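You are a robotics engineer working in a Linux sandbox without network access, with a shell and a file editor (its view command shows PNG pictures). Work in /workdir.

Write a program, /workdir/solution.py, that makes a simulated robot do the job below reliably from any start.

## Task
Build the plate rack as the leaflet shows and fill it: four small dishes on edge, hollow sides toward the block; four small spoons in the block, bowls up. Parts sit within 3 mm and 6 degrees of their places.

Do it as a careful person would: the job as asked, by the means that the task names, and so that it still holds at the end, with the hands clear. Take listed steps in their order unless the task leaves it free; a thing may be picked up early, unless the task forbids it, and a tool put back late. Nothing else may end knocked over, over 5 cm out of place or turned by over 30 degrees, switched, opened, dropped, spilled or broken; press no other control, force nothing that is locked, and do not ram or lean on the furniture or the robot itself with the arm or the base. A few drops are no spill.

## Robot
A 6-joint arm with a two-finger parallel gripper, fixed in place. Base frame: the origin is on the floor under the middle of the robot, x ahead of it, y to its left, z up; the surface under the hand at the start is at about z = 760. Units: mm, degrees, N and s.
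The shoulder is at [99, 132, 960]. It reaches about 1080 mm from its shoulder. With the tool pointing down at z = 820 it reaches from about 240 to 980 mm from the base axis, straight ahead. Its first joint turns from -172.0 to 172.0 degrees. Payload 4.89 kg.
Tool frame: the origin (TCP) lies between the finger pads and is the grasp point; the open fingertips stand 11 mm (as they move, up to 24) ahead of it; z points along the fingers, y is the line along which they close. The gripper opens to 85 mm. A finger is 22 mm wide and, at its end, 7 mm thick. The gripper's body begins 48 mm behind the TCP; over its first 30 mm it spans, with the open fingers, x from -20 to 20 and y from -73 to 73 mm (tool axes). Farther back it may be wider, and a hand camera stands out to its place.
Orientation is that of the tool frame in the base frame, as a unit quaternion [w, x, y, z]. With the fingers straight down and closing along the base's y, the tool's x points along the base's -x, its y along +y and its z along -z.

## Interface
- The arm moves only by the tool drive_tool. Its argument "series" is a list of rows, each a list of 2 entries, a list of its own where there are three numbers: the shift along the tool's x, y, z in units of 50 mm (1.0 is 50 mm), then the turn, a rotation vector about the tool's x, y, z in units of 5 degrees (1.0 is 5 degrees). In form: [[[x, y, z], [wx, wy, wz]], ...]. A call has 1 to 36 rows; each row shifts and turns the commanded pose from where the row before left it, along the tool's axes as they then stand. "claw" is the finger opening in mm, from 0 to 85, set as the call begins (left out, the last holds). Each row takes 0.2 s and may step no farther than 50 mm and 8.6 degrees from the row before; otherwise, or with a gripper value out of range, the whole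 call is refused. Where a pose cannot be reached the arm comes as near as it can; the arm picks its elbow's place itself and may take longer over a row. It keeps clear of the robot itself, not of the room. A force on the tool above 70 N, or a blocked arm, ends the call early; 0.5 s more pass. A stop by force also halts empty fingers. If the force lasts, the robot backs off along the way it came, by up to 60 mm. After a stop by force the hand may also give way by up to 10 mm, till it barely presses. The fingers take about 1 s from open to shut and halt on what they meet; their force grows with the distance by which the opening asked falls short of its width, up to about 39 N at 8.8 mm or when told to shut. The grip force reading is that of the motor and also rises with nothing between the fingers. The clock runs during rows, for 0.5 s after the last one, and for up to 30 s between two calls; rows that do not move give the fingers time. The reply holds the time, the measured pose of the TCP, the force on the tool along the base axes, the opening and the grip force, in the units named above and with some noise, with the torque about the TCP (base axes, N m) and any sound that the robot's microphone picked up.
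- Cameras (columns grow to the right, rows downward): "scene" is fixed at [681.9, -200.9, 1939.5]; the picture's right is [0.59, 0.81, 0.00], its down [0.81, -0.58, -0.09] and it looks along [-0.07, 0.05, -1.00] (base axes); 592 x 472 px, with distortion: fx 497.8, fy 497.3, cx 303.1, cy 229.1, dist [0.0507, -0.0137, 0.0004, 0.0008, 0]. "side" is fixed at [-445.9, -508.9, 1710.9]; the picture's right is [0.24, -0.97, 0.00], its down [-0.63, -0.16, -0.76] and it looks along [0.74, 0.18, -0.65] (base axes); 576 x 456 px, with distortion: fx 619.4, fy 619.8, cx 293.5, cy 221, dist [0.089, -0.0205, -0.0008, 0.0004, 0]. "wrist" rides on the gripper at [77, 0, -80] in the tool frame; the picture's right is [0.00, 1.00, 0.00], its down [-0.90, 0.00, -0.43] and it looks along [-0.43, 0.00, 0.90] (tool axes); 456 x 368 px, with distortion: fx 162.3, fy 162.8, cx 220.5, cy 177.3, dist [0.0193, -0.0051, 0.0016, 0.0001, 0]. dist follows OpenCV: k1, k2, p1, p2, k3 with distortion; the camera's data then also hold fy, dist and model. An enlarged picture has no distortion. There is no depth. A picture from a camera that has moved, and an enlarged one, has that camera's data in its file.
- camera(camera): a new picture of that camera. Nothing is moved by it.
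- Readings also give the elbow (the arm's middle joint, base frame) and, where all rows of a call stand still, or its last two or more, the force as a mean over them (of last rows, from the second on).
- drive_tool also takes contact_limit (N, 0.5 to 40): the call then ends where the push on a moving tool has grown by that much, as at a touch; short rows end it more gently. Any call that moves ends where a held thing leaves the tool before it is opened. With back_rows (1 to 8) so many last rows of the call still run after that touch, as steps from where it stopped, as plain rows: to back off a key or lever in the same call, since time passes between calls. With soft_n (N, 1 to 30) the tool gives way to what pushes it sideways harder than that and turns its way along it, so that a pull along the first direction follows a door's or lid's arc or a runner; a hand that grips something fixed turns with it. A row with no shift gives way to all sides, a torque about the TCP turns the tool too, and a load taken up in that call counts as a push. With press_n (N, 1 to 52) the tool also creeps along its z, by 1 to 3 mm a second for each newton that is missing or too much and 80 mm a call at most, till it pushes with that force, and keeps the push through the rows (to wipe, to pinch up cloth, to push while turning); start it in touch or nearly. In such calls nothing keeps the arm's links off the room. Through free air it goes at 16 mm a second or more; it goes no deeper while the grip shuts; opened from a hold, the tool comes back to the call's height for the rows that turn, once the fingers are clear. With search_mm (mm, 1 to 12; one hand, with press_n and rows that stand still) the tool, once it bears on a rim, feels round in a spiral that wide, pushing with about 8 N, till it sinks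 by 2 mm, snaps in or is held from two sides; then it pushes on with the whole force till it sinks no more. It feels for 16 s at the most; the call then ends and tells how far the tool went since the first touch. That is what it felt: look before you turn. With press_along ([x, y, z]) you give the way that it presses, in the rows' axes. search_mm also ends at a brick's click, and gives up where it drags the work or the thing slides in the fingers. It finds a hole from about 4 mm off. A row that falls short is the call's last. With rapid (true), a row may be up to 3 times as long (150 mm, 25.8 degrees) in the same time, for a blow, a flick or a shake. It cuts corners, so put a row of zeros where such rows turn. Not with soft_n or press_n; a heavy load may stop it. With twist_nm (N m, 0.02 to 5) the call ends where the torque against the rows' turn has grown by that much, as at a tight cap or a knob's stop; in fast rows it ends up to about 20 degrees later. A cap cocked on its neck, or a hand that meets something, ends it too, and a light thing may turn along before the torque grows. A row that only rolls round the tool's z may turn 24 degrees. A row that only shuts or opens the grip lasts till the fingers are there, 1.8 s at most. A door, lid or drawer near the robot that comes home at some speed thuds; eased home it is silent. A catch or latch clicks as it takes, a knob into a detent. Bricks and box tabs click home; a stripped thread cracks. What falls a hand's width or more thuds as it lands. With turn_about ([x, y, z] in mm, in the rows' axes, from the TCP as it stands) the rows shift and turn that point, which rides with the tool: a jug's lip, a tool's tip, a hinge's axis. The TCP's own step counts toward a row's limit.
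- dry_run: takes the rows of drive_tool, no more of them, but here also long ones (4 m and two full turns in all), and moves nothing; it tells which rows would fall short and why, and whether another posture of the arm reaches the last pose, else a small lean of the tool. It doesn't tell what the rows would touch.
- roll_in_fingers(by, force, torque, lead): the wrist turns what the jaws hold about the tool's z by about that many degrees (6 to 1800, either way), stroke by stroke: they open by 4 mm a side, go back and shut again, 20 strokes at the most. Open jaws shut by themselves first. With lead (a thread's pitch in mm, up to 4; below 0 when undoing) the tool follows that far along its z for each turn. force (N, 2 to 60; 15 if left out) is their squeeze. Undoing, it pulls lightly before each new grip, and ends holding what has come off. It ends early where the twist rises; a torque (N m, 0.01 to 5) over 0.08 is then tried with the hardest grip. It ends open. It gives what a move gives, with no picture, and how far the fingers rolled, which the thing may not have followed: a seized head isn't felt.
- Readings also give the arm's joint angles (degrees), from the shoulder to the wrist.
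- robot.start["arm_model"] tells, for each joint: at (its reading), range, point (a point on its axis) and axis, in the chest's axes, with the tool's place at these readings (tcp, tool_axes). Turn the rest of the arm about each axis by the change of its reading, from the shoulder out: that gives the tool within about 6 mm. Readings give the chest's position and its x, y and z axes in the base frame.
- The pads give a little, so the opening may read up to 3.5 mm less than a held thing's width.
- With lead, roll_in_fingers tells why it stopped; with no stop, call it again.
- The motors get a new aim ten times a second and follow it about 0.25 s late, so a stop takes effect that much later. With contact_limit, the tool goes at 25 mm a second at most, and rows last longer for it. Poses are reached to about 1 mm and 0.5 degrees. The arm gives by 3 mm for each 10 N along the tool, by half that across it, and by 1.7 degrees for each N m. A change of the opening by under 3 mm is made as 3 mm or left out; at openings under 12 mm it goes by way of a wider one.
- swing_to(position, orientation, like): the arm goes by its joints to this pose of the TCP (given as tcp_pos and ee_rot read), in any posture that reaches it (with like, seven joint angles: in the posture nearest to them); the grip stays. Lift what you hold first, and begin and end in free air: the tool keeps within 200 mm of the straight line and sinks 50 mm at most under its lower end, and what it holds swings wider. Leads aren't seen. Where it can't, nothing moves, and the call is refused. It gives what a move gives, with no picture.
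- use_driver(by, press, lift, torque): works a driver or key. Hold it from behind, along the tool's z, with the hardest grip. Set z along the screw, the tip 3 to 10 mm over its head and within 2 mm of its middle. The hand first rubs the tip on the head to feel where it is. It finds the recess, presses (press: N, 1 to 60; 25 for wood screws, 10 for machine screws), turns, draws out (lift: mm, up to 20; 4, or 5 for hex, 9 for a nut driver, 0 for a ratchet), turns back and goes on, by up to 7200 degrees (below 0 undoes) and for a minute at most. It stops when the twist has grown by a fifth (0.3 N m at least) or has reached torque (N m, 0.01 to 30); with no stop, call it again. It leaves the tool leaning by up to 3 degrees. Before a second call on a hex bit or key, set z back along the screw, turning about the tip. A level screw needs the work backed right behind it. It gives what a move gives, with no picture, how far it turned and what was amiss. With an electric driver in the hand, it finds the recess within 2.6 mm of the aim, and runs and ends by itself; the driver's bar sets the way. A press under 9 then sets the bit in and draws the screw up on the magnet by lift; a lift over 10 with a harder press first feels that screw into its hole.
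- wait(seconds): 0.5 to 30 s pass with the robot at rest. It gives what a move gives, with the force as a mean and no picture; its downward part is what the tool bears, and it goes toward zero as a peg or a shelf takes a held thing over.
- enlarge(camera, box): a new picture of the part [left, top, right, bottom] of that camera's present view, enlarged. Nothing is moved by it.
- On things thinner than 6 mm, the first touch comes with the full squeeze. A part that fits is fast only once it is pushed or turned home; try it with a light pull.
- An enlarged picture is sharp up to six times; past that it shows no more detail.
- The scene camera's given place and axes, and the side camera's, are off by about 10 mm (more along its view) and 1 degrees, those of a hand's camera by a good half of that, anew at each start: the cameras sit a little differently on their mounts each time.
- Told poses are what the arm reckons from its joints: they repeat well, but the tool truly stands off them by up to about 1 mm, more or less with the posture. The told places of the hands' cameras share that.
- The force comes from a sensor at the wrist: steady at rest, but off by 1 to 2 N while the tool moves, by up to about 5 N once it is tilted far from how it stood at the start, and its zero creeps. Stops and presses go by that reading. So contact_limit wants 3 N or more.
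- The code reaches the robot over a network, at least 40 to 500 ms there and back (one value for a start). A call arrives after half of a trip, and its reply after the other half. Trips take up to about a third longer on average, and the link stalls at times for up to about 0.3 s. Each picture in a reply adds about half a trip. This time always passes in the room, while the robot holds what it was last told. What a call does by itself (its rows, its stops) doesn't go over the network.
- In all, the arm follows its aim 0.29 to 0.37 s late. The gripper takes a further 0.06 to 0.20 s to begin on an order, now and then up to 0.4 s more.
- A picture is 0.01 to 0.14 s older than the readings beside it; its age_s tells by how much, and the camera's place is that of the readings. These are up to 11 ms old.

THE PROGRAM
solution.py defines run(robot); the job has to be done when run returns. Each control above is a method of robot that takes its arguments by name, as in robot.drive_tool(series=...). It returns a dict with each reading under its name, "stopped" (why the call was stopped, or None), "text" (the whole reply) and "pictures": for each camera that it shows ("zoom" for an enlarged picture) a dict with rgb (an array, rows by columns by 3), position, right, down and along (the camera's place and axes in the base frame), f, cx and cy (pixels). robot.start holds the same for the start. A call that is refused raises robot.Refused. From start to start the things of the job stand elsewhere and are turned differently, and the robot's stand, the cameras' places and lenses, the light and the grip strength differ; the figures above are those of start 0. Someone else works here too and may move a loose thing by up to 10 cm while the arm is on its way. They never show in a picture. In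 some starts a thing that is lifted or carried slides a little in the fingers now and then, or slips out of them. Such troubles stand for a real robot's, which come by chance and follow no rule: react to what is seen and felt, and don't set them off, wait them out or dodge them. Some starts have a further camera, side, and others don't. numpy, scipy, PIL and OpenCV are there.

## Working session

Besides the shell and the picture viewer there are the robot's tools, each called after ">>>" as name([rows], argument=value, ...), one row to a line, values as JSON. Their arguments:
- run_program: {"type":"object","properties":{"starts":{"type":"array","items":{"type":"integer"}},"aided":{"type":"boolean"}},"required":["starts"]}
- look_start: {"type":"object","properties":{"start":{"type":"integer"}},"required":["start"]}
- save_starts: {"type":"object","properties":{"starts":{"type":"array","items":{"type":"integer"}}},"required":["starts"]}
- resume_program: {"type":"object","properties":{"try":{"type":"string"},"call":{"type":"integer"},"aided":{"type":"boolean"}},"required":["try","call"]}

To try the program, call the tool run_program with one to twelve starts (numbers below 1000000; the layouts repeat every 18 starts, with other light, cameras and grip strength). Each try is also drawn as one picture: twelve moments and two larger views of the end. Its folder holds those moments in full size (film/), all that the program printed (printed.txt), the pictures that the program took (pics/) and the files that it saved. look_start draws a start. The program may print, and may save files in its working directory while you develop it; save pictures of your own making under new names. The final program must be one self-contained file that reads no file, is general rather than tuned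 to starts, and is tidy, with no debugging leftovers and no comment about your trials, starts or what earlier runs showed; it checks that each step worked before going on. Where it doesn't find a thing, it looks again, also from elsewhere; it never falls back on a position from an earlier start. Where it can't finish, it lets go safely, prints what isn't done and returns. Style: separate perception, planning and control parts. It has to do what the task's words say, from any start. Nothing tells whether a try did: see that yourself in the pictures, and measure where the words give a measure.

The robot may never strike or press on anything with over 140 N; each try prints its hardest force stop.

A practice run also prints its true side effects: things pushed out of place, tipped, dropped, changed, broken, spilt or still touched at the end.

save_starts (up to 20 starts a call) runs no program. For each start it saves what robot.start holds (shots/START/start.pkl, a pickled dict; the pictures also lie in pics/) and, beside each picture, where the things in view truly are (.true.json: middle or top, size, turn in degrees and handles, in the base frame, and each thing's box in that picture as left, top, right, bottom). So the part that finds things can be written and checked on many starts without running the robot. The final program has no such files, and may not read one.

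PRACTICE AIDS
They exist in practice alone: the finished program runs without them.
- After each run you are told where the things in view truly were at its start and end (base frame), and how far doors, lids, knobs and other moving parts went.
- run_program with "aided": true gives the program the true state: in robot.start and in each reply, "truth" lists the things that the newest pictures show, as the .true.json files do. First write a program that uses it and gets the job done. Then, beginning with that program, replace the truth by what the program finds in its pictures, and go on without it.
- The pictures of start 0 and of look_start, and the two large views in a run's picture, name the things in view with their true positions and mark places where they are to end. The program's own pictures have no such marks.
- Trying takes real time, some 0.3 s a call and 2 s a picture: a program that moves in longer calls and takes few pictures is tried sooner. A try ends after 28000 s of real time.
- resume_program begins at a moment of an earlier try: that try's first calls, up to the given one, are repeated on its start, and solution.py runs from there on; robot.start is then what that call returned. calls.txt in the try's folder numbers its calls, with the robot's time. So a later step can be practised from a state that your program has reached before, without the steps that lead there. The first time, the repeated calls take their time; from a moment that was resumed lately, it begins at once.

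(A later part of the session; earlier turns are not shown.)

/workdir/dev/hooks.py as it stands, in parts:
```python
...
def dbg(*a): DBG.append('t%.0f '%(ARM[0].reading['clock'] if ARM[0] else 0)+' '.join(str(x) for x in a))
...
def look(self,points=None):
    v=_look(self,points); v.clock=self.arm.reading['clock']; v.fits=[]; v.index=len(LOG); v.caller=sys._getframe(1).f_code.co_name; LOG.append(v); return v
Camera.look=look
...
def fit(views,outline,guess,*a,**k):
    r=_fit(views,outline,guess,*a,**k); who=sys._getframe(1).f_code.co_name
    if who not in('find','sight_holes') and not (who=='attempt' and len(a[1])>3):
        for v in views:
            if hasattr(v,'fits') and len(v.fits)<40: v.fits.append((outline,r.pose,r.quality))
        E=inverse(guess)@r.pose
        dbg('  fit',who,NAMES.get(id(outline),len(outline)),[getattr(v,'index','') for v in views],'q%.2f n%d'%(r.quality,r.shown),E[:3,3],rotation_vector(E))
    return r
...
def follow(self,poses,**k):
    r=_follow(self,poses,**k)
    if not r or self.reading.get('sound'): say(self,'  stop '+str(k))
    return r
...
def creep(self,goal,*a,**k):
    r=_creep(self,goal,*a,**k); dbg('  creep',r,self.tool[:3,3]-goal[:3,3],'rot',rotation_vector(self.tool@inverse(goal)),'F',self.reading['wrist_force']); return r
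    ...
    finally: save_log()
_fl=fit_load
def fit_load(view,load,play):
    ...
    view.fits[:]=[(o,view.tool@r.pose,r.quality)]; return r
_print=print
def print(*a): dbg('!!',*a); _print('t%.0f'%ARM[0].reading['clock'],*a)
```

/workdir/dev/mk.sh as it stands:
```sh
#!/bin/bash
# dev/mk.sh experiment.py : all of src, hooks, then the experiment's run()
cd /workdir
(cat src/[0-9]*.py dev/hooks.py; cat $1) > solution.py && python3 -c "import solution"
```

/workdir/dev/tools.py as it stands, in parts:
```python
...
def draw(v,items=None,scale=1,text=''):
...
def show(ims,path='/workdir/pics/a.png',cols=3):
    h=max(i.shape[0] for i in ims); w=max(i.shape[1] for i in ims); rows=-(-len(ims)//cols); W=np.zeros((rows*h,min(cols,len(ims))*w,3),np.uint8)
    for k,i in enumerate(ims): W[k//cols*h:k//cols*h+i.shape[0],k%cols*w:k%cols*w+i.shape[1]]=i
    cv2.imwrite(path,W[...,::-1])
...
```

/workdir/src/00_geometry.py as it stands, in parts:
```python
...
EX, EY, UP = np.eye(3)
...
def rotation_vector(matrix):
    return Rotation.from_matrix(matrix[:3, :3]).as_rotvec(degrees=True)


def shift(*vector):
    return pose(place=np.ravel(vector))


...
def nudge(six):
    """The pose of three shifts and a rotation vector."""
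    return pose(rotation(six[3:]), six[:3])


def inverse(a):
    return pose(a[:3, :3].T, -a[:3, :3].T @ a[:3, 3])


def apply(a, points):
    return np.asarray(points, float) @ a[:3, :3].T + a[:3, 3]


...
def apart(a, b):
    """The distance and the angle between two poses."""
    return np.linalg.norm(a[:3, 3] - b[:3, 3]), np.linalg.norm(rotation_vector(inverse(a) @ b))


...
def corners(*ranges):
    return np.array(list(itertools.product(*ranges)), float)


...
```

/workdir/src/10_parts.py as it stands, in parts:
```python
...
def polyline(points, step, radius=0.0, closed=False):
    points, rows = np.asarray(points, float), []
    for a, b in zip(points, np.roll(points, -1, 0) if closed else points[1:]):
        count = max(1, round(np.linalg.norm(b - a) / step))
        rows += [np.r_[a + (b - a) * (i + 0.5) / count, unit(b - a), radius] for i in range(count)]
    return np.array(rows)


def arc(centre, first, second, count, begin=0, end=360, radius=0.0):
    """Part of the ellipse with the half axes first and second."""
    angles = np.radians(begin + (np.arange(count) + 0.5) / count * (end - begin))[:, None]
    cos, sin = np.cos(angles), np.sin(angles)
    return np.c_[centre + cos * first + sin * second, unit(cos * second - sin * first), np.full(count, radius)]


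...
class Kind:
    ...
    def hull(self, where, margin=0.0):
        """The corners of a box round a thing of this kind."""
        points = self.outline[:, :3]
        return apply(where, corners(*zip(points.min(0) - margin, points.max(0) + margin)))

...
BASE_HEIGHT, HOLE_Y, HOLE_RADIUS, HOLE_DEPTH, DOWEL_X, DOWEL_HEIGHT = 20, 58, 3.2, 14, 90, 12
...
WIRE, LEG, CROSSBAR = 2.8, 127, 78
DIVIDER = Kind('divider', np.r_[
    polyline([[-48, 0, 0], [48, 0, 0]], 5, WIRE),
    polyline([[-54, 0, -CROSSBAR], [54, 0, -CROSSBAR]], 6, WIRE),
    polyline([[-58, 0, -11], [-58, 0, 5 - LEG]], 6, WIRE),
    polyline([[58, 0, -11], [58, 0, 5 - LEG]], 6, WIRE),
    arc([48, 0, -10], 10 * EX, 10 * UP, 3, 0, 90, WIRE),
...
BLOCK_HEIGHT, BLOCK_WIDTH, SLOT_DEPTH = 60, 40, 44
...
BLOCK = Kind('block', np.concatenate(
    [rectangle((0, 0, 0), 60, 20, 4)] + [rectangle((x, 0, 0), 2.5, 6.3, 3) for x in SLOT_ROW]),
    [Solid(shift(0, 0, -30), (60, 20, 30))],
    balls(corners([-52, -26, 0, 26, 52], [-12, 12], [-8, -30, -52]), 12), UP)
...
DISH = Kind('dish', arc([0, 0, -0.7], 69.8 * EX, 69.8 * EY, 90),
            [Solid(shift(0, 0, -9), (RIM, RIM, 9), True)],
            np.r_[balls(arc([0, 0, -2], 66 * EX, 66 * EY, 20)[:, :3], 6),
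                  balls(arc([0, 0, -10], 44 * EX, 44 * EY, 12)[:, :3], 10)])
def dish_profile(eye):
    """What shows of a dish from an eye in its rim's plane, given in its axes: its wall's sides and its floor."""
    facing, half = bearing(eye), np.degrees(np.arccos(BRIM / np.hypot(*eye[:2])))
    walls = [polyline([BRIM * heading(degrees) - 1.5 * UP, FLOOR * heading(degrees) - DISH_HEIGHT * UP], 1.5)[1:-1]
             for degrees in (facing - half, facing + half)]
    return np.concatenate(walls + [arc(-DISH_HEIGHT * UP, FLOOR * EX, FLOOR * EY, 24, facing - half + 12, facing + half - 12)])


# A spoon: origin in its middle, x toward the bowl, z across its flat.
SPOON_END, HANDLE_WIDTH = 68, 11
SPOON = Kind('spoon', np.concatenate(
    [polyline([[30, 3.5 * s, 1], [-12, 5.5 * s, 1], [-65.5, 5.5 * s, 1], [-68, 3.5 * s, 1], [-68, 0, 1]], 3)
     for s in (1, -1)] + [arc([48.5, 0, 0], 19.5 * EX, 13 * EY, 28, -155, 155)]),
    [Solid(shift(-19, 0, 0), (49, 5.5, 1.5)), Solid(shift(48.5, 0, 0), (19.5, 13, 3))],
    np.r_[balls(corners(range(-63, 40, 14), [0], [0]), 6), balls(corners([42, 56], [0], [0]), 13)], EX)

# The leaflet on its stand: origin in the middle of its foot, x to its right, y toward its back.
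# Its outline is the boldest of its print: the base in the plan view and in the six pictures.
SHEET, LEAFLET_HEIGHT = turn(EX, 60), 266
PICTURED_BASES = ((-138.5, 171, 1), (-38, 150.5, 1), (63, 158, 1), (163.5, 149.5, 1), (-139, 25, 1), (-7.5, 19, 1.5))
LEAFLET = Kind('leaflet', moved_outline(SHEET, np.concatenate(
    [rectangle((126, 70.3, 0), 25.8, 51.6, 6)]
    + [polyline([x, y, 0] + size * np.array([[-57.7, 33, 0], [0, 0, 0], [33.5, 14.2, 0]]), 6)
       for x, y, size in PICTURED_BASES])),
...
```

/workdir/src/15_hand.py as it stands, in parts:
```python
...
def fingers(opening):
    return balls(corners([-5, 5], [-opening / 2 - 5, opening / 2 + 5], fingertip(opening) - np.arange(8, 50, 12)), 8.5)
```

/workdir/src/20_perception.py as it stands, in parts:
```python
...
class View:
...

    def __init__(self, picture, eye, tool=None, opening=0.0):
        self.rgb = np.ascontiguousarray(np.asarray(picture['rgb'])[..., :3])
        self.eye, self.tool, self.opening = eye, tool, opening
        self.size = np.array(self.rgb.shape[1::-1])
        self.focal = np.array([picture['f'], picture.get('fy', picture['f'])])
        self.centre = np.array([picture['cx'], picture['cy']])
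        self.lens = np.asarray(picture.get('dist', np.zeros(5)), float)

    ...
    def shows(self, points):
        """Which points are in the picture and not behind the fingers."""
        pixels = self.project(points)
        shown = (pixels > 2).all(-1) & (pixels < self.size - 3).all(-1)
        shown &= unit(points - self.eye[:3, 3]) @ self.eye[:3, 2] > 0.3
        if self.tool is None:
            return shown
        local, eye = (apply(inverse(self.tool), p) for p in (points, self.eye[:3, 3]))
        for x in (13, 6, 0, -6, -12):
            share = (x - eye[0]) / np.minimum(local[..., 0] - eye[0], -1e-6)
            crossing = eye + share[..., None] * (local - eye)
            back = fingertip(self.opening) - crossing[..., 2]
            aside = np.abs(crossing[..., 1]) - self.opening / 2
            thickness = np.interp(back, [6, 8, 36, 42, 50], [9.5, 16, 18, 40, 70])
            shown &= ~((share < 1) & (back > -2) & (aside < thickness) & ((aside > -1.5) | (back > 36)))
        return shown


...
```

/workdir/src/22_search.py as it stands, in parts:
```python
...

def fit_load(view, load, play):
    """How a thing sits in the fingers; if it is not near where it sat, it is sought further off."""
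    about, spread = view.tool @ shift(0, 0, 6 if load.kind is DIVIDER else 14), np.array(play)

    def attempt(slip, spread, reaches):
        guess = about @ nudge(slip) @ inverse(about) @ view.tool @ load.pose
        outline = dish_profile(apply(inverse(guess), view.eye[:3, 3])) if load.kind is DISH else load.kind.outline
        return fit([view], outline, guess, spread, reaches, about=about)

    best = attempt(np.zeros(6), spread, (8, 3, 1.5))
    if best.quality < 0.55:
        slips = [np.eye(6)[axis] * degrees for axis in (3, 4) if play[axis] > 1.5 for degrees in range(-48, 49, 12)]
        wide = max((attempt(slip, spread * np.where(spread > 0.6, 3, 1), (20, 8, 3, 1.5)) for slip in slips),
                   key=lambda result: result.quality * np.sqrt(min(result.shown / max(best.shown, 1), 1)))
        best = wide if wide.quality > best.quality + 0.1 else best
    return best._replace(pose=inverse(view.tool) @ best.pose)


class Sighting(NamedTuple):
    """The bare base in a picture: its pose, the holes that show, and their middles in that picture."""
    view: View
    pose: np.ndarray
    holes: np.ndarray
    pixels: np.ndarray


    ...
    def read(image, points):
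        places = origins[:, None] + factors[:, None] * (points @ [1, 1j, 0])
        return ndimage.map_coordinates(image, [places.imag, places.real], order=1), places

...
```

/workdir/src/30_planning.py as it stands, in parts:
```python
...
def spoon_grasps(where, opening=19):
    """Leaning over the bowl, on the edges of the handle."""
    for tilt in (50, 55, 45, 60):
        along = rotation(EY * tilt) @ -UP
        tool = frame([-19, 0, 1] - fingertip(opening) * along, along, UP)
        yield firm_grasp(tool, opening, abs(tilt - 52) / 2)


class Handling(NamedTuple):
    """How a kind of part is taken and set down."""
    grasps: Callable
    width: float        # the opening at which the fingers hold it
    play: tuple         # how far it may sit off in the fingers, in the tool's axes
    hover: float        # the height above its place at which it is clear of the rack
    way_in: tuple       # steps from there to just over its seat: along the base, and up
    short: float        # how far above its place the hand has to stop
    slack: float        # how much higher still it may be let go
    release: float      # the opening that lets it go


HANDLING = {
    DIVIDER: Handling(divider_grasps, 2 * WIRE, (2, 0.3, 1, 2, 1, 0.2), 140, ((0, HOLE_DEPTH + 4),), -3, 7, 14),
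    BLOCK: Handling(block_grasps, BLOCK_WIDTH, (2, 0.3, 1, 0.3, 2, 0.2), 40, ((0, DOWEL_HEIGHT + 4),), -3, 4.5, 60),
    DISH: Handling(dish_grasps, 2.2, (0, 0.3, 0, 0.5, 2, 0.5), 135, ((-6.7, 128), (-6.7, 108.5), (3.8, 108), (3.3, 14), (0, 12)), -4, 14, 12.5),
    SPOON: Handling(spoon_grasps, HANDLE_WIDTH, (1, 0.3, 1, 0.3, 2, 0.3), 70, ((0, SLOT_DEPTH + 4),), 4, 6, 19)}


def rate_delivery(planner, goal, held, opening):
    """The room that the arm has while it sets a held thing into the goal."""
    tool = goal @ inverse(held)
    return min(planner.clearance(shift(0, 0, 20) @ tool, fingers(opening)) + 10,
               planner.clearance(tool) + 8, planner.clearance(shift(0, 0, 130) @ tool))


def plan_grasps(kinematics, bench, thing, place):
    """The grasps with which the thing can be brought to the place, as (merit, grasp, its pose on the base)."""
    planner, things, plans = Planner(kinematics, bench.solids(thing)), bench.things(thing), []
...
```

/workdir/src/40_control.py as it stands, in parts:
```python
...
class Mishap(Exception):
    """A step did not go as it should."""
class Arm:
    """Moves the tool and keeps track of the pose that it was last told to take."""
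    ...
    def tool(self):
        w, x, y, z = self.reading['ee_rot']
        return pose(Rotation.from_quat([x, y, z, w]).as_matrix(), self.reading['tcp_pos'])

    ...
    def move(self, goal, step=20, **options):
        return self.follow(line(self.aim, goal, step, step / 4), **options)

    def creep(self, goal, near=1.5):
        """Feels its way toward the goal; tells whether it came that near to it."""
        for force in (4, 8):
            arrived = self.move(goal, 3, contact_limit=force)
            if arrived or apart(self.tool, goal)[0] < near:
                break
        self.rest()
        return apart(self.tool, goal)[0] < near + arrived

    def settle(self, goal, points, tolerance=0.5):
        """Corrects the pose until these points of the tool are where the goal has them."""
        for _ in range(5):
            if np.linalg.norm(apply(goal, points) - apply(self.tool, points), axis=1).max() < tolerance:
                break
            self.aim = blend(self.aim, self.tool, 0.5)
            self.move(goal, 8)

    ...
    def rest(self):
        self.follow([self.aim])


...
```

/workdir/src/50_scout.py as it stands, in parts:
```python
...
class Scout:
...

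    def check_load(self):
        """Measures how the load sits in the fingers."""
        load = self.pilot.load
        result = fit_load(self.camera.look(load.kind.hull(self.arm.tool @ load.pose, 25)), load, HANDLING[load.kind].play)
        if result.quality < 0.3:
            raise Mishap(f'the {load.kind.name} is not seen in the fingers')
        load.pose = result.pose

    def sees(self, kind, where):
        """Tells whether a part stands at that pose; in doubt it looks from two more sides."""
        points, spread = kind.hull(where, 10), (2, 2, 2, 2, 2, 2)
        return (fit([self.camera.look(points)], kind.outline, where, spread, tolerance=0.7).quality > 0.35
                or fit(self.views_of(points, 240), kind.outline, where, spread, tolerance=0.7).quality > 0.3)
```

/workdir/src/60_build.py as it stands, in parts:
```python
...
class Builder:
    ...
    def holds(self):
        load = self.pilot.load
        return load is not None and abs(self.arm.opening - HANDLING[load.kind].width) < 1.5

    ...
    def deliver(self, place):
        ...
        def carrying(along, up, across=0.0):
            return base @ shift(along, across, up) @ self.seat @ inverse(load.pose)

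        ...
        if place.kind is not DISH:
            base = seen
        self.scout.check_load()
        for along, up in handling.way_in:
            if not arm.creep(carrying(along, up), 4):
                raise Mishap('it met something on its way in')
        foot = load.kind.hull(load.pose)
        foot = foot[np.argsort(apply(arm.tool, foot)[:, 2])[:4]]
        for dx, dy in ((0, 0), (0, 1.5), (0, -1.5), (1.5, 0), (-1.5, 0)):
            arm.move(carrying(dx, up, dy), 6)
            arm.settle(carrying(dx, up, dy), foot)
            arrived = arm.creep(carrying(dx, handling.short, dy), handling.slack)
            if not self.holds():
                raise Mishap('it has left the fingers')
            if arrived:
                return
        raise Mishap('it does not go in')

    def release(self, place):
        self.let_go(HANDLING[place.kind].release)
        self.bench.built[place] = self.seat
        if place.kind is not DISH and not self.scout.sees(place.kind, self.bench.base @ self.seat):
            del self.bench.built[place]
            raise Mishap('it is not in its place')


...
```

>>> resume_program(try="023_start3", call=153)

```text
start 3: the program ran to its end; ended at 293 s after 3 calls; force stops 0; side effects: rack hoop is still touched; picture: runs/024_start3/film.png
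truly, at the start (base frame, mm): plate rack base middle [544.0, -233.0, 776.0], turned -135.0 degrees; wire divider middle [394.0, -384.0, 833.0], turned -135.0 degrees; wire divider middle [371.0, -407.0, 833.0], turned -135.0 degrees; wire divider middle [348.0, -429.0, 833.0], turned -135.0 degrees; wire divider middle [326.0, -452.0, 833.0], turned -135.0 degrees; wire divider middle [303.0, -475.0, 833.0], turned -135.0 degrees; small steel dish middle [811.0, 118.0, 777.0], turned 46.0 degrees; small steel dish middle [696.0, -1.0, 777.0], turned 46.0 degrees; small steel dish middle [986.0, -35.0, 777.0], turned -113.0 degrees; small steel dish middle [838.0, -145.0, 777.0], turned 53.0 degrees; spoon block middle [342.0, -253.0, 796.0], turned -66.0 degrees; small steel spoon middle [248.0, -464.0, 778.0], turned -135.0 degrees; small steel spoon middle [225.0, -487.0, 778.0], turned -135.0 degrees; small steel spoon middle [202.0, -509.0, 778.0], turned -135.0 degrees; small steel spoon middle [180.0, -532.0, 778.0], turned -135.0 degrees; plate rack leaflet middle [626.0, -413.0, 893.0], turned -135.0 degrees
truly, at the end (base frame, mm): plate rack base middle [544.0, -233.0, 776.0], turned -135.0 degrees; wire divider middle [633.0, -145.0, 831.0], turned -135.0 degrees; wire divider middle [611.0, -167.0, 831.0], turned -135.0 degrees; wire divider middle [348.0, -430.0, 833.0], turned -135.0 degrees; wire divider middle [326.0, -452.0, 833.0], turned -135.0 degrees; wire divider middle [303.0, -475.0, 833.0], turned -135.0 degrees; small steel dish middle [811.0, 118.0, 777.0], turned 46.0 degrees; small steel dish middle [696.0, -1.0, 777.0], turned 46.0 degrees; small steel dish middle [986.0, -35.0, 777.0], turned -113.0 degrees; small steel dish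 middle [838.0, -145.0, 777.0], turned 53.0 degrees; spoon block middle [342.0, -253.0, 796.0], turned -66.0 degrees; small steel spoon middle [248.0, -464.0, 778.0], turned -135.0 degrees; small steel spoon middle [225.0, -487.0, 778.0], turned -135.0 degrees; small steel spoon middle [202.0, -509.0, 778.0], turned -135.0 degrees; small steel spoon middle [180.0, -532.0, 778.0], turned -135.0 degrees; plate rack leaflet middle [626.0, -413.0, 893.0], turned -135.0 degrees
clock: 291.0
tcp_pos: [612.0, -167.0, 897.4]
ee_rot: [-0.062, 0.374, 0.911, -0.162]
wrist_force: [0.1, -0.5, 1.4]
mean force: [-0.08, -0.31, 7.1]
moment: [0.11, -0.08, -0.04]
width: 5.5
grip_force: 36.7
joint angles: [-22.5, 24.0, 0.0, 98.5, 115.2, 108.6, 23.4]
elbow: [222.1, -60.1, 1347.9]
joints allow a turn about the tool's z of: [150.0, -190.0]
the tool went since the first touch: [-2.7, -0.7, -14.8]
chest position: [-0.0, -0.2, 960.0]
chest axes: [[1.0, 0.0, 0.0], [0.0, 1.0, 0.0], [0.0, 0.0, 1.0]]
stopped in row 2: it sank and bears again, or is held from two sides; the commanded pose is now the measured one
[ -2.5  -0.7 -14.9]
```

>>> resume_program(try="023_start9", call=156)

```text
start 9: the program ran to its end; ended at 266 s after 3 calls; force stops 0; side effects: rack hoop is still touched; picture: runs/025_start9/film.png
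truly, at the start (base frame, mm): plate rack base middle [686.0, -304.0, 776.0], turned -135.0 degrees; wire divider middle [535.0, -455.0, 833.0], turned -135.0 degrees; wire divider middle [512.0, -478.0, 833.0], turned -135.0 degrees; wire divider middle [490.0, -500.0, 833.0], turned -135.0 degrees; wire divider middle [467.0, -523.0, 833.0], turned -135.0 degrees; wire divider middle [444.0, -545.0, 833.0], turned -135.0 degrees; small steel dish middle [912.0, 56.0, 777.0], turned 50.0 degrees; small steel dish middle [806.0, -71.0, 777.0], turned 50.0 degrees; small steel dish middle [1120.0, -12.0, 776.0], turned 9.0 degrees; small steel dish middle [933.0, -178.0, 777.0], turned 50.0 degrees; spoon block middle [622.0, -162.0, 790.0], turned 96.0 degrees; small steel spoon middle [389.0, -535.0, 778.0], turned -135.0 degrees; small steel spoon middle [366.0, -557.0, 778.0], turned -135.0 degrees; small steel spoon middle [344.0, -580.0, 778.0], turned -135.0 degrees; small steel spoon middle [321.0, -603.0, 778.0], turned -135.0 degrees
truly, at the end (base frame, mm): plate rack base middle [686.0, -304.0, 776.0], turned -135.0 degrees; wire divider middle [775.0, -216.0, 831.0], turned -135.0 degrees; wire divider middle [512.0, -478.0, 833.0], turned -135.0 degrees; wire divider middle [490.0, -500.0, 833.0], turned -135.0 degrees; wire divider middle [467.0, -523.0, 833.0], turned -135.0 degrees; wire divider middle [444.0, -546.0, 833.0], turned -135.0 degrees; small steel dish middle [912.0, 56.0, 777.0], turned 50.0 degrees; small steel dish middle [806.0, -71.0, 777.0], turned 50.0 degrees; small steel dish middle [1120.0, -12.0, 776.0], turned 9.0 degrees; small steel dish middle [933.0, -178.0, 777.0], turned 50.0 degrees; spoon block middle [622.0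, -162.0, 790.0], turned 96.0 degrees; small steel spoon middle [389.0, -535.0, 778.0], turned -135.0 degrees; small steel spoon middle [366.0, -557.0, 778.0], turned -135.0 degrees; small steel spoon middle [344.0, -580.0, 778.0], turned -135.0 degrees; small steel spoon middle [321.0, -603.0, 778.0], turned -135.0 degrees; large blue board middle [923.0, -61.0, 764.0], turned -130.0 degrees
clock: 265.2
tcp_pos: [775.2, -215.4, 897.1]
ee_rot: [-0.063, 0.378, 0.908, -0.169]
wrist_force: [-1.9, 0.3, 2.1]
mean force: [-1.73, 0.34, 7.26]
moment: [0.03, -0.18, 0.13]
width: 5.5
grip_force: 27.2
joint angles: [-20.9, 45.8, 0.0, 61.8, 99.5, 109.2, 25.7]
elbow: [347.1, -102.1, 1255.9]
joints allow a turn about the tool's z of: [150.0, -200.0]
the tool went since the first touch: [-0.4, 0.7, -15.0]
chest position: [-0.1, -0.1, 960.0]
chest axes: [[1.0, 0.0, 0.0], [0.0, 1.0, 0.0], [0.0, 0.0, 1.0]]
stopped in row 2: it sank and bears again, or is held from two sides; the commanded pose is now the measured one
[ -0.1   1.  -20.5]
```

```bash
cd /workdir; python3 - <<'E'
def sub(p,a,b):
    s=open(p).read(); assert a in s,(p,a); open(p,'w').write(s.replace(a,b))
P='src/10_parts.py'
sub(P,"[arc([48.5, 0, 0], 19.5 * EX, 13 * EY, 28, -155, 155)]),","[arc(*BOWL, 28, -155, 155)]),")
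sub(P,"SPOON_END, HANDLE_WIDTH = 68, 11\n","SPOON_END, HANDLE_WIDTH, BOWL = 68, 11, ([47.7, 0, 1.1], 20.4 * EX, 13.1 * EY)\n")
sub(P,'''13)], EX)
''','''13)], EX)

# What shows of a spoon between the fingers: the handle's two ends and the shoulders of the bowl.
HELD_SPOON = np.concatenate(
    [polyline(np.multiply(points, [1, side, 1]), step) for side in (1, -1) for points, step in (
        ([[-36, 5.5, 1], [-65.5, 5.5, 1]], 2), ([[-68, 3.5, 1], [-68, 0, 1]], 0.8),
        ([[10, 4.45, 1], [26, 3.7, 1]], 2), ([[30, 2.5, 1], [30, 0, 1]], 0.8))]
    + [arc(*BOWL, 4, *ends) for ends in ((143, 160), (-160, -143))])
''')
P='src/20_perception.py'
sub(P,"tool=None, opening=0.0):","tool=None, opening=None):")
sub(P,"        if self.tool is None:\n","        if self.opening is None:\n")
P='src/22_search.py'
s=open(P).read(); a=s.index('def fit_load'); b=s.index('class Sighting')
s=s[:a]+'''def held_outline(kind, eye):
    """What shows of a thing in the fingers, from an eye given in its axes."""
    return dish_profile(eye) if kind is DISH else HELD_SPOON if kind is SPOON else kind.outline


def fit_held(view, kind, where, pivot, play):
    """The pose of a thing in the fingers; if it is not near where it sat, it is sought further off."""
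    about, play = where @ shift(pivot), np.array(play)

    def attempt(slip, spread, reaches):
        guess = about @ nudge(slip) @ inverse(about) @ where
        return fit([view], held_outline(kind, apply(inverse(guess), view.eye[:3, 3])), guess, spread, reaches, about=about)

    best = attempt(np.zeros(6), play, (8, 3, 1.5))
    if best.quality < 0.42:
        slips = [np.eye(6)[axis] * degrees for axis in (3, 4, 5) if play[axis] > 1.5 for degrees in range(-48, 49, 12)]
        wide = max((attempt(slip, play * np.where(play > 0.6, 3, 1), (20, 8, 3, 1.5)) for slip in slips),
                   key=lambda result: result.quality * np.sqrt(min(result.shown / max(best.shown, 1), 1)))
        best = wide if wide.quality > best.quality + 0.1 else best
    return best


'''+s[b:]
open(P,'w').write(s)
P='src/30_planning.py'
s=open(P).read(); a=s.index('class Handling'); b=s.index('def rate_delivery')
s=s[:a]+'''class Handling(NamedTuple):
    """How a kind of part is taken and set down."""
    grasps: Callable
    width: float        # the opening at which the fingers hold it
    pivot: tuple        # the point about which it can turn in the fingers
    play: tuple         # how far it may sit off in the fingers: shifts and turns in its own axes
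    hover: float        # the height above its place at which it is clear of the rack
    way_in: tuple       # steps from there to just over its seat: along the base, and up
    push: float         # the force with which it may be pushed in
    search: float       # how far round the hand may feel for its seat
    short: float        # how far above its place the hand has to stop
    slack: float        # how much higher still it may be let go
    release: float      # the opening that lets it go


HANDLING = {
    DIVIDER: Handling(divider_grasps, 2 * WIRE, pivot=(0, 0, 0), play=(2, 0.4, 1, 2, 1, 0.2),
                      hover=140, way_in=((0, HOLE_DEPTH + 4),), push=8, search=3, short=-3, slack=7, release=14),
    BLOCK: Handling(block_grasps, BLOCK_WIDTH, pivot=(0, 0, -16), play=(2, 0.3, 1, 0.3, 2, 0.2),
                    hover=40, way_in=((0, DOWEL_HEIGHT + 4),), push=8, search=3, short=-3, slack=4.5, release=60),
    DISH: Handling(dish_grasps, 2.2, pivot=(65, 0, 0), play=(0, 0, 0.3, 0.5, 0.5, 2),
                   hover=135, way_in=((-6.7, 128), (-6.7, 108.5), (3.8, 108), (3.3, 14), (0, 12)),
                   push=8, search=0, short=-4, slack=14, release=12.5),
    SPOON: Handling(spoon_grasps, HANDLE_WIDTH, pivot=(-12, 0, 0), play=(2, 0.3, 0.3, 0.5, 2, 0.5),
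                    hover=70, way_in=((0, SLOT_DEPTH + 4),), push=4, search=0, short=4, slack=6, release=19)}


'''+s[b:]
open(P,'w').write(s)
P='src/40_control.py'
sub(P,'''    def creep(self, goal, near=1.5):''','''    def creep(self, goal, near=1.5, push=8):''')
sub(P,"for force in (4, 8):","for force in (4, push):")
sub(P,'''    def settle(self''','''    def search(self, width, push):
        """Pushes down and feels round in a spiral until the load sinks."""
        self.follow([self.aim] * 2, press_n=push, search_mm=width, press_along=(-self.aim[2, :3]).tolist())
        self.aim = self.tool
        self.rest()

    def settle(self''')
P='src/50_scout.py'
s=open(P).read(); a=s.index('    def check_load'); b=s.index('    def sees')
s=s[:a]+'''    def view_load(self):
        load = self.pilot.load
        if load.kind is not SPOON:
            return self.camera.look(load.kind.hull(self.arm.tool @ load.pose, 25))
        view = self.camera.look(apply(self.arm.tool @ load.pose, corners([-85, 45], [-10, 10], [-8, 8])))
        view.opening = None
        return view

    def check_load(self):
        """Measures how the load sits in the fingers."""
        load, view = self.pilot.load, self.view_load()
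        result = fit_held(view, load.kind, view.tool @ load.pose, HANDLING[load.kind].pivot, HANDLING[load.kind].play)
        if result.quality < 0.3:
            raise Mishap(f'the {load.kind.name} is not seen in the fingers')
        load.pose = inverse(view.tool) @ result.pose

    def load_stays(self, sunk):
        """Tells whether the load still sits in the fingers as it did; below the height 'sunk' it is hidden."""
        load, view = self.pilot.load, self.view_load()
        where = view.tool @ load.pose
        rows = held_outline(load.kind, apply(inverse(where), view.eye[:3, 3]))
        rows = rows[apply(where, rows[:, :3])[:, 2] > sunk]
        return fit([view], rows, where, (2, 1, 1, 2, 2, 1), (5, 2), 0.7).quality > 0.3

'''+s[b:]
open(P,'w').write(s)
P='src/60_build.py'
s=open(P).read(); a=s.index('        for dx, dy in ((0, 0)'); b=s.index('    def release')
s=s[:a]+'''        sunk = base[2, 3] + (BLOCK_HEIGHT if place.kind is SPOON else 0)
        for across in (0, 1.5, -1.5, 3, -3) if place.kind is SPOON else (0, 0, 0):
            arm.move(carrying(0, up, across), 6)
            arm.settle(carrying(0, up, across), foot)
            goal = carrying(0, handling.short, across)
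            if not arm.creep(goal, handling.slack, handling.push) and handling.search:
                arm.search(handling.search, handling.push)
            if not self.holds():
                raise Mishap('it has left the fingers')
            if apart(arm.tool, goal)[0] < handling.slack and (place.kind is DISH or self.scout.load_stays(sunk)):
                return
            arm.move(carrying(0, up), 6)
            self.scout.check_load()
        raise Mishap('it does not go in')

'''+s[b:]
open(P,'w').write(s)
P='dev/hooks.py'
s=open(P).read(); a=s.index('_fl=fit_load'); b=s.index('_print=print')
s=s[:a]+'''_fl=fit_held
def fit_held(view,kind,where,pivot,play):
    r=_fl(view,kind,where,pivot,play); E=inverse(where)@r.pose; dbg('  load [%d] q%.2f'%(view.index,r.quality),apply(E,pivot)-pivot,rotation_vector(E))
    view.fits[:]=[(held_outline(kind,apply(inverse(r.pose),view.eye[:3,3])),r.pose,r.quality)]; return r
_search=Arm.search
def search(self,*a): p=self.tool[:3,3]; _search(self,*a); dbg('  search',self.tool[:3,3]-p)
Arm.search=search
'''+s[b:]
s=s.replace("and not (who=='attempt' and len(a[1])>3)","and who!='attempt'").replace("if not r or self.reading.get('sound'): say","if (not r and 'contact_limit' not in k and 'search_mm' not in k) or self.reading.get('sound'): say")
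s=s.replace("v.caller=sys._getframe(1).f_code.co_name;","v.caller=sys._getframe(1).f_code.co_name; v.caller=sys._getframe(2).f_code.co_name if v.caller=='view_load' else v.caller;")
open(P,'w').write(s)
E
cat > dev/t24.py <<'E'
exec(open('/workdir/dev/tools.py').read().split("if __name__")[0])
ims=[]
for run in ('023_start3','023_start12'):
    L=load(run); nominal=None
    for v in L:
        if v.caller=='confirm' and len(v.fits[0][0])==len(SPOON.outline): nominal=inverse(next(spoon_grasps(None)).tool)
        if v.caller=='check_load' and nominal is not None:
            v.opening=None; h=HANDLING[SPOON]; r=fit_held(v,SPOON,v.tool@nominal,h.pivot,h.play); E=inverse(v.tool@nominal)@r.pose
            old=apply(inverse(v.tool@nominal)@v.fits[0][1],[-68,0,0])+[68,0,0]
            print(run,v.index,'q%.2f'%r.quality,apply(E,h.pivot)-h.pivot,rotation_vector(E),'tip',apply(E,[-68,0,0])+[68,0,0],'old',old); ims.append(draw(v,[(HELD_SPOON,r.pose)],2.2)[100:700,380:620])
show(ims,cols=8)
E
python3 dev/t24.py
```

```text
023_start3 120 q0.49 [-1.87  0.44 -0.04] [-0.02 -0.32  0.6 ] tip [-1.87 -0.15 -0.35] old [  3.58   0.26 -15.34]
023_start3 127 q0.53 [-2.65  0.33  0.04] [-0.01  1.99  0.28] tip [-2.62  0.05  1.99] old [ 0.53  0.27 13.09]
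023_start3 134 q0.70 [-2.84  0.54 -0.03] [ 0.03 11.3   0.49] tip [-1.75  0.06 10.95] old [ 0.03  0.28 13.19]
023_start3 158 q0.51 [-0.96  0.58 -0.07] [-0.01 -0.9   0.05] tip [-0.95  0.54 -0.96] old [-0.65  0.14 -2.67]
023_start3 164 q0.63 [-0.98  0.75 -0.02] [-0.02  0.36 -0.29] tip [-0.98  1.03  0.33] old [-1.43  0.87 -0.58]
023_start3 170 q0.81 [-0.15  0.69 -0.03] [-0.03  0.47  0.41] tip [-0.15  0.28  0.44] old [-0.23  0.38  0.07]
023_start3 176 q0.70 [-1.53  0.65  0.02] [-0.01  1.98  0.44] tip [-1.49  0.21  1.96] old [-0.59  0.32  3.39]
023_start12 111 q0.62 [-1.14  0.56 -0.06] [-0.   -1.29 -0.35] tip [-1.13  0.9  -1.32] old [-1.78  0.76 -2.51]
023_start12 117 q0.49 [-0.15  0.4  -0.01] [-0.02  0.42 -0.46] tip [-0.14  0.86  0.4 ] old [ 0.11  0.65 -0.85]
023_start12 123 q0.57 [-1.54  0.47 -0.05] [-0.02 -0.44 -0.26] tip [-1.54  0.72 -0.48] old [  7.2   -0.26 -23.04]
023_start12 159 q0.57 [-0.6   0.44 -0.04] [-0.01 -0.48 -0.11] tip [-0.59  0.55 -0.5 ] old [-0.18  0.39 -2.7 ]
023_start12 166 q0.61 [-1.94  0.41  0.13] [-0.03  2.62  0.18] tip [-1.88  0.23  2.7 ] old [-0.11  0.35 -2.89]
023_start12 173 q0.60 [-7.22  0.01  0.01] [0.02 2.31 0.46] tip [-7.18 -0.44  2.26] old [ 0.79  0.36 14.38]
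023_start12 197 q0.60 [-0.19  0.43 -0.05] [-0.   -0.56 -0.2 ] tip [-0.18  0.63 -0.59] old [ 0.02  0.54 -0.77]
023_start12 222 q0.63 [ 0.41  0.47 -0.12] [-0.02 -2.94  0.08] tip [ 0.49  0.4  -2.99] old [ 10.95  -0.4  -27.02]
```

```bash
cd /workdir; dev/mk.sh dev/none.py
```

```text
(no output)
```

>>> run_program(starts=[9,12,0,1,2,4])

```text
start 9: the program ran to its end; ended at 1477 s after 1045 calls; force stops 0; side effects: none; picture: runs/026_start9/film.png
truly, at the start (base frame, mm): plate rack base middle [686.0, -304.0, 776.0], turned -135.0 degrees; wire divider middle [535.0, -455.0, 833.0], turned -135.0 degrees; wire divider middle [512.0, -478.0, 833.0], turned -135.0 degrees; wire divider middle [490.0, -500.0, 833.0], turned -135.0 degrees; wire divider middle [467.0, -523.0, 833.0], turned -135.0 degrees; wire divider middle [444.0, -545.0, 833.0], turned -135.0 degrees; small steel dish middle [912.0, 56.0, 777.0], turned 50.0 degrees; small steel dish middle [806.0, -71.0, 777.0], turned 50.0 degrees; small steel dish middle [1120.0, -12.0, 776.0], turned 9.0 degrees; small steel dish middle [933.0, -178.0, 777.0], turned 50.0 degrees; spoon block middle [622.0, -162.0, 790.0], turned 96.0 degrees; small steel spoon middle [389.0, -535.0, 778.0], turned -135.0 degrees; small steel spoon middle [366.0, -557.0, 778.0], turned -135.0 degrees; small steel spoon middle [344.0, -580.0, 778.0], turned -135.0 degrees; small steel spoon middle [321.0, -603.0, 778.0], turned -135.0 degrees
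truly, at the end (base frame, mm): plate rack base middle [686.0, -304.0, 776.0], turned -135.0 degrees; wire divider middle [777.0, -214.0, 831.0], turned -135.0 degrees; wire divider middle [755.0, -235.0, 831.0], turned -135.0 degrees; wire divider middle [734.0, -256.0, 831.0], turned -135.0 degrees; wire divider middle [713.0, -278.0, 831.0], turned -135.0 degrees; wire divider middle [690.0, -301.0, 831.0], turned -135.0 degrees; small steel dish middle [725.0, -264.0, 849.0], turned -42.0 degrees; small steel dish middle [767.0, -221.0, 849.0], turned -42.0 degrees; small steel dish middle [704.0, -286.0, 849.0], turned -72.0 degrees; small steel dish middle [747.0, -243.0, 849.0], turned -45.0 degrees; spoon block middle [622.0, -368.0, 810.0], turned 45.0 degrees; small steel spoon middle [400.0, -525.0, 778.0], turned -135.0 degrees; small steel spoon middle [377.0, -547.0, 778.0], turned -135.0 degrees; small steel spoon middle [354.0, -570.0, 778.0], turned -135.0 degrees; small steel spoon middle [331.0, -592.0, 778.0], turned -135.0 degrees; small blue board middle [432.0, -503.0, 771.0], turned -136.0 degrees
t753 Spoon: the fingers met something beside a spoon.
t846 Spoon: the fingers met something beside a spoon.
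t937 Spoon: the fingers met something beside a spoon.
t1032 Spoon: the fingers met something beside a spoon.
t1145 Spoon: the fingers met something beside a spoon.
t1256 Spoon: the fingers met something beside a spoon.
t1372 Spoon: the fingers met something beside a spoon.
t1477 Spoon: the fingers met something beside a spoon.
t1477 Not done: a spoon could not be set in

start 12: the program ran to its end; ended at 2035 s after 1255 calls; force stops 0; side effects: none; picture: runs/026_start12/film.png
truly, at the start (base frame, mm): plate rack base middle [452.0, -272.0, 776.0], turned -130.0 degrees; wire divider middle [323.0, -455.0, 833.0], turned -135.0 degrees; wire divider middle [300.0, -478.0, 833.0], turned -135.0 degrees; wire divider middle [278.0, -500.0, 833.0], turned -135.0 degrees; wire divider middle [255.0, -523.0, 833.0], turned -135.0 degrees; wire divider middle [232.0, -545.0, 833.0], turned -135.0 degrees; small steel dish middle [767.0, 39.0, 777.0], turned 44.0 degrees; small steel dish middle [647.0, -76.0, 777.0], turned 44.0 degrees; small steel dish middle [890.0, -91.0, 777.0], turned 44.0 degrees; small steel dish middle [762.0, -195.0, 777.0], turned 44.0 degrees; spoon block middle [216.0, -383.0, 798.0], turned -36.0 degrees; small steel spoon middle [177.0, -535.0, 778.0], turned -135.0 degrees; small steel spoon middle [154.0, -557.0, 778.0], turned -135.0 degrees; small steel spoon middle [132.0, -580.0, 778.0], turned -135.0 degrees; small steel spoon middle [109.0, -603.0, 778.0], turned -135.0 degrees; small blue board middle [209.0, -513.0, 771.0], turned -135.0 degrees
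truly, at the end (base frame, mm): plate rack base middle [458.0, -280.0, 776.0], turned -130.0 degrees; wire divider middle [483.0, -251.0, 831.0], turned -130.0 degrees; wire divider middle [522.0, -205.0, 831.0], turned -130.0 degrees; wire divider middle [502.0, -228.0, 831.0], turned -130.0 degrees; wire divider middle [461.0, -276.0, 831.0], turned -130.0 degrees; wire divider middle [541.0, -182.0, 831.0], turned -130.0 degrees; small steel dish middle [512.0, -212.0, 850.0], turned -37.0 degrees; small steel dish middle [532.0, -189.0, 850.0], turned -37.0 degrees; small steel dish middle [475.0, -258.0, 850.0], turned -38.0 degrees; small steel dish middle [496.0, -238.0, 849.0], turned -37.0 degrees; spoon block middle [400.0, -349.0, 810.0], turned 50.0 degrees; small steel spoon middle [436.0, -379.0, 864.0], turned -130.0 degrees; small steel spoon middle [410.0, -358.0, 864.0], turned -130.0 degrees; small steel spoon middle [390.0, -341.0, 864.0], turned -130.0 degrees; small steel spoon middle [368.0, -321.0, 864.0], turned -130.0 degrees; lid middle [138.0, -852.0, 997.0], turned 45.0 degrees
t204 Divider: a divider is not where it was seen.
t426 Divider: a divider is not where it was seen.
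t646 Divider: the base has moved.
t1401 Spoon: no way was found to a near view.
t1504 Spoon: no spoon can be taken.
t1590 Spoon: no spoon can be taken.
t1678 Spoon: no spoon can be taken.
t1767 Spoon: no spoon can be taken.
t1856 Spoon: no spoon can be taken.
t1944 Spoon: no spoon can be taken.
t2034 Spoon: no spoon can be taken.
t2034 Not done: a spoon could not be set in

start 0: the program ran to its end; ended at 666 s after 415 calls; force stops 0; side effects: rack plate is still touched; picture: runs/026_start0/film.png
truly, at the start (base frame, mm): plate rack base middle [606.0, -216.0, 776.0], turned -131.0 degrees; wire divider middle [464.0, -384.0, 833.0], turned -135.0 degrees; wire divider middle [442.0, -407.0, 833.0], turned -135.0 degrees; wire divider middle [419.0, -429.0, 833.0], turned -135.0 degrees; wire divider middle [396.0, -452.0, 833.0], turned -135.0 degrees; wire divider middle [374.0, -475.0, 833.0], turned -135.0 degrees; small steel dish middle [868.0, 112.0, 777.0], turned 47.0 degrees; small steel dish middle [755.0, -10.0, 777.0], turned 47.0 degrees; small steel dish middle [1042.0, 26.0, 777.0], turned 57.0 degrees; small steel dish middle [877.0, -122.0, 777.0], turned 47.0 degrees; spoon block middle [386.0, -321.0, 798.0], turned -48.0 degrees; small steel spoon middle [318.0, -464.0, 778.0], turned -135.0 degrees; small steel spoon middle [296.0, -487.0, 778.0], turned -135.0 degrees; small steel spoon middle [273.0, -509.0, 778.0], turned -135.0 degrees; small steel spoon middle [250.0, -532.0, 778.0], turned -135.0 degrees; large blue board middle [873.0, -5.0, 764.0], turned -133.0 degrees
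truly, at the end (base frame, mm): plate rack base middle [608.0, -214.0, 776.0], turned -130.0 degrees; wire divider middle [690.0, -119.0, 831.0], turned -130.0 degrees; wire divider middle [670.0, -142.0, 831.0], turned -131.0 degrees; wire divider middle [653.0, -162.0, 831.0], turned -130.0 degrees; wire divider middle [630.0, -188.0, 831.0], turned -130.0 degrees; wire divider middle [612.0, -210.0, 831.0], turned -131.0 degrees; small steel dish middle [868.0, 112.0, 777.0], turned 47.0 degrees; small steel dish middle [547.0, -370.0, 1096.0], turned -34.0 degrees; small steel dish middle [1042.0, 26.0, 777.0], turned 57.0 degrees; small steel dish middle [877.0, -122.0, 777.0], turned 47.0 degrees; spoon block middle [550.0, -282.0, 810.0], turned 50.0 degrees; small steel spoon middle [318.0, -464.0, 778.0], turned -135.0 degrees; small steel spoon middle [296.0, -487.0, 778.0], turned -135.0 degrees; small steel spoon middle [273.0, -509.0, 778.0], turned -135.0 degrees; small steel spoon middle [250.0, -532.0, 778.0], turned -135.0 degrees; plate rack leaflet middle [696.0, -413.0, 893.0], turned -135.0 degrees
t576 Dish: the base has moved.
t588 Dish: no way was found to a near view.
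t601 Dish: no way was found to a near view.
t614 Dish: no way was found to a near view.
t627 Dish: no way was found to a near view.
t640 Dish: no way was found to a near view.
t653 Dish: no way was found to a near view.
t666 Dish: no way was found to a near view.
t666 Not done: a dish could not be set in

start 1: the program ran to its end; ended at 1575 s after 1169 calls; force stops 0; side effects: none; picture: runs/026_start1/film.png
truly, at the start (base frame, mm): plate rack base middle [533.0, -216.0, 776.0], turned -138.0 degrees; wire divider middle [394.0, -384.0, 833.0], turned -135.0 degrees; wire divider middle [371.0, -407.0, 833.0], turned -135.0 degrees; wire divider middle [348.0, -429.0, 833.0], turned -135.0 degrees; wire divider middle [326.0, -452.0, 833.0], turned -135.0 degrees; wire divider middle [303.0, -475.0, 833.0], turned -135.0 degrees; small steel dish middle [800.0, 118.0, 777.0], turned 54.0 degrees; small steel dish middle [702.0, -15.0, 777.0], turned 54.0 degrees; small steel dish middle [995.0, 7.0, 777.0], turned 132.0 degrees; small steel dish middle [836.0, -114.0, 777.0], turned 54.0 degrees; spoon block middle [267.0, -337.0, 798.0], turned -45.0 degrees; small steel spoon middle [248.0, -464.0, 778.0], turned -135.0 degrees; small steel spoon middle [225.0, -487.0, 778.0], turned -135.0 degrees; small steel spoon middle [202.0, -509.0, 778.0], turned -135.0 degrees; small steel spoon middle [180.0, -532.0, 778.0], turned -135.0 degrees; small blue board middle [279.0, -442.0, 771.0], turned -135.0 degrees
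truly, at the end (base frame, mm): plate rack base middle [535.0, -216.0, 776.0], turned -138.0 degrees; wire divider middle [608.0, -151.0, 831.0], turned -138.0 degrees; wire divider middle [630.0, -130.0, 831.0], turned -138.0 degrees; wire divider middle [585.0, -171.0, 831.0], turned -138.0 degrees; wire divider middle [563.0, -191.0, 831.0], turned -138.0 degrees; wire divider middle [538.0, -212.0, 831.0], turned -138.0 degrees; small steel dish middle [578.0, -180.0, 849.0], turned -45.0 degrees; small steel dish middle [598.0, -159.0, 849.0], turned -45.0 degrees; small steel dish middle [553.0, -197.0, 849.0], turned -30.0 degrees; small steel dish middle [620.0, -139.0, 850.0], turned -36.0 degrees; spoon block middle [468.0, -276.0, 810.0], turned 42.0 degrees; small steel spoon middle [500.0, -312.0, 864.0], turned -138.0 degrees; small steel spoon middle [479.0, -289.0, 864.0], turned -138.0 degrees; small steel spoon middle [460.0, -268.0, 864.0], turned -138.0 degrees; small steel spoon middle [437.0, -243.0, 864.0], turned -138.0 degrees; lid middle [209.0, -781.0, 997.0], turned 45.0 degrees
t745 Spoon: the fingers met something beside a spoon.
t1040 Spoon: no way was found to a near view.
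t1123 Spoon: no spoon can be taken.
t1198 Spoon: no spoon can be taken.
t1275 Spoon: no spoon can be taken.
t1350 Spoon: no spoon can be taken.
t1424 Spoon: no spoon can be taken.
t1498 Spoon: no spoon can be taken.
t1574 Spoon: no spoon can be taken.
t1574 Not done: a spoon could not be set in

start 2: the simulator could not run this start; take another

start 4: the simulator could not run this start; take another
```

```bash
cd /workdir; echo A; grep -A5 "pick spoon" runs/026_start9/debug.txt | head -12 | cut -c1-140; grep -h -A3 "confirm spoon" runs/026_start1/debug.txt runs/026_start12/debug.txt | grep creep | cut -c1-140; echo B; grep -B3 -A6 "sees spoon" runs/026_start1/debug.txt | tail -10 | cut -c1-140; grep -h "sees " runs/026*/debug.txt | awk '{printf "%s:%s ", $4,$6}'; echo; echo C; grep -B5 "base has moved" runs/026_start0/debug.txt | cut -c1-140; echo D; grep -h "search\|sight_rack\|find divider" runs/026_start12/debug.txt | cut -c1-190 | head -22; grep -h "search\|sight_rack" runs/026_start0/debug.txt | cut -c1-190 | head -22
```

```text
A
t734 == pick spoon w 12.8
t742   fit inspect spoon [92, 93] q0.89 n192 [0.3  0.09 1.09] [0.   0.76 0.02]
t746   fit confirm spoon [94] q0.96 n66 [-0.17 -0.53 -0.19] [ 0.   -0.01  0.03]
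t753   creep False [ 1.33 -1.44  2.49] rot [0.06 0.   0.37] F [-1.5, -2.9, 0.6]
t753 !! Spoon: the fingers met something beside a spoon.
t753 == recover  w 20.0
--
t822 == pick spoon w 85.3
t832   fit inspect spoon [114, 115] q0.90 n192 [ 0.2  -0.38 -0.11] [-0.    0.33 -0.12]
t837   fit confirm spoon [116] q0.97 n66 [-0.32 -0.26 -0.03] [0.   0.03 0.01]
t846   creep False [ 1.34 -1.52  3.08] rot [-0.14  0.03  0.01] F [-1.7, -3.0, -0.2]
t846 !! Spoon: the fingers met something beside a spoon.
t745   creep False [ 1.31 -1.33  2.53] rot [-0.23  0.08  0.04] F [1.9, -1.3, 2.0]
t834   creep True [ 1.64 -1.82  2.91] rot [-0.04  0.06  0.29] F [3.8, -3.9, 7.7]
t886   creep True [0.59 0.05 0.11] rot [ 0.12  0.18 -0.27] F [2.5, -1.0, 1.7]
t936   creep True [ 0.34 -0.13  0.59] rot [-0.07 -0.08 -0.24] F [2.5, -0.5, 1.3]
t999   creep True [ 0.6  -0.99  0.92] rot [-0.03  0.1  -0.08] F [3.1, -1.0, 1.4]
t1151   creep True [ 1.45 -1.57  2.59] rot [-0.1   0.25 -0.09] F [2.5, -4.5, 6.8]
t1216   creep True [ 0.45 -0.75  0.21] rot [ 0.05  0.01 -0.06] F [2.1, -1.1, 1.6]
t1283   creep True [ 0.45 -0.86  0.38] rot [-0.15  0.19  0.24] F [2.5, -1.6, 1.2]
t1362   creep True [0.22 0.1  0.02] rot [ 0.01  0.1  -0.03] F [2.4, -1.4, 2.0]
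B
t1036   fit load_stays 30 [140] q0.71 n30 [ 0.24 -0.23  0.06] [-0.02 -0.06  0.04]
t1036 == release spoon w 10.4
t1038 grip 19 [ 425.3 -228.1  867. ] F [0.4, -0.56, 0.43] w 19.6  
t1040   fit sees spoon [141] q0.31 n60 [-0.87 -0.99 -0.43] [ 0.03  0.   -0.83]
t1040 no route views_of [ 515.25 -244.15  999.51] -inf 52
t1040 no route views_of [ 482.62 -303.3  1000.16] -inf 40
t1040 no route views_of [ 390.54 -178.3  1000.16] -inf 76
t1040 no route views_of [ 357.91 -237.45  999.51] -inf 72
t1040 no route views_of [ 424.94 -317.55 1000.16] -inf 54
t1040 no route views_of [ 489.84 -298.8   999.51] -inf 39
divider:q0.57 divider:q0.58 divider:q0.53 divider:q0.53 divider:q0.46 block:q0.78 divider:q0.54 divider:q0.55 divider:q0.58 divider:q0.56 divider:q0.44 block:q0.76 spoon:q0.45 spoon:q0.42 spoon:q0.39 spoon:q0.31 divider:q0.54 divider:q0.59 divider:q0.56 divider:q0.41 divider:q0.56 block:q0.83 spoon:q0.59 spoon:q0.48 spoon:q0.25 spoon:164] spoon:q0.30 divider:q0.65 divider:q0.53 divider:q0.52 divider:q0.58 divider:q0.63 block:q0.83 
C
t550   fit confirm dish [74] q0.82 n75 [ 0.03  1.28 -0.59] [-0.48 -0.29  0.  ]
t562   creep True [0.03 0.37 0.52] rot [-0.2   0.06  0.02] F [-1.1, 1.9, 0.0]
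t565 grip 0 [747.7  67.2 798.6] F [-1.4, 2.01, 3.84] w 9.2  
t570 == deliver dish w 1.9
t576   fit fit_rack 256 [75] q0.57 n256 [-3.61  1.02  0.  ] [0.   0.   1.15]
t576 !! Dish: the base has moved.
D
t95   find divider 1.9s 0.49(277,-502,892) 0.48(231,-547,893) 0.48(300,-479,891) 0.43(256,-519,897) 0.41(320,-455,893) 0.37(390,-212,892) 0.36(216,-440,894) 0.35(410,-191,894)
t279   find divider 1.8s 0.58(532,-176,890) 0.54(253,-525,892) 0.49(276,-502,892) 0.47(299,-479,891) 0.46(321,-456,893) 0.38(215,-442,894) 0.35(393,-209,894)
t350   search [ -0.1   0.2 -15.3]
t501   find divider 1.5s 0.55(533,-176,888) 0.53(515,-199,892) 0.52(493,-220,892) 0.48(321,-457,893) 0.47(252,-525,892)
t575   search [-3.1  0.5 -4.9]
t604   search [  0.4   2.4 -10.1]
t720   search [  0.3   1.2 -16.1]
t1167   fit sight_rack 128 [145] q0.73 n111 [-0.06 -0.08  0.  ] [0.   0.   1.29]
t1231   fit sight_rack 128 [152] q0.68 n128 [ 0.09 -0.04  0.  ] [0.   0.   1.39]
t1299   fit sight_rack 128 [159] q0.63 n128 [-0.1   0.19  0.  ] [0.   0.   1.41]
t1378   fit sight_rack 128 [168] q0.56 n128 [0.27 0.01 0.  ] [0.   0.   1.42]
t268   search [  0.4   2.  -15.8]
t349   search [  0.8   2.3 -15.6]
t424   search [ -1.1  -1.8 -15.3]
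```

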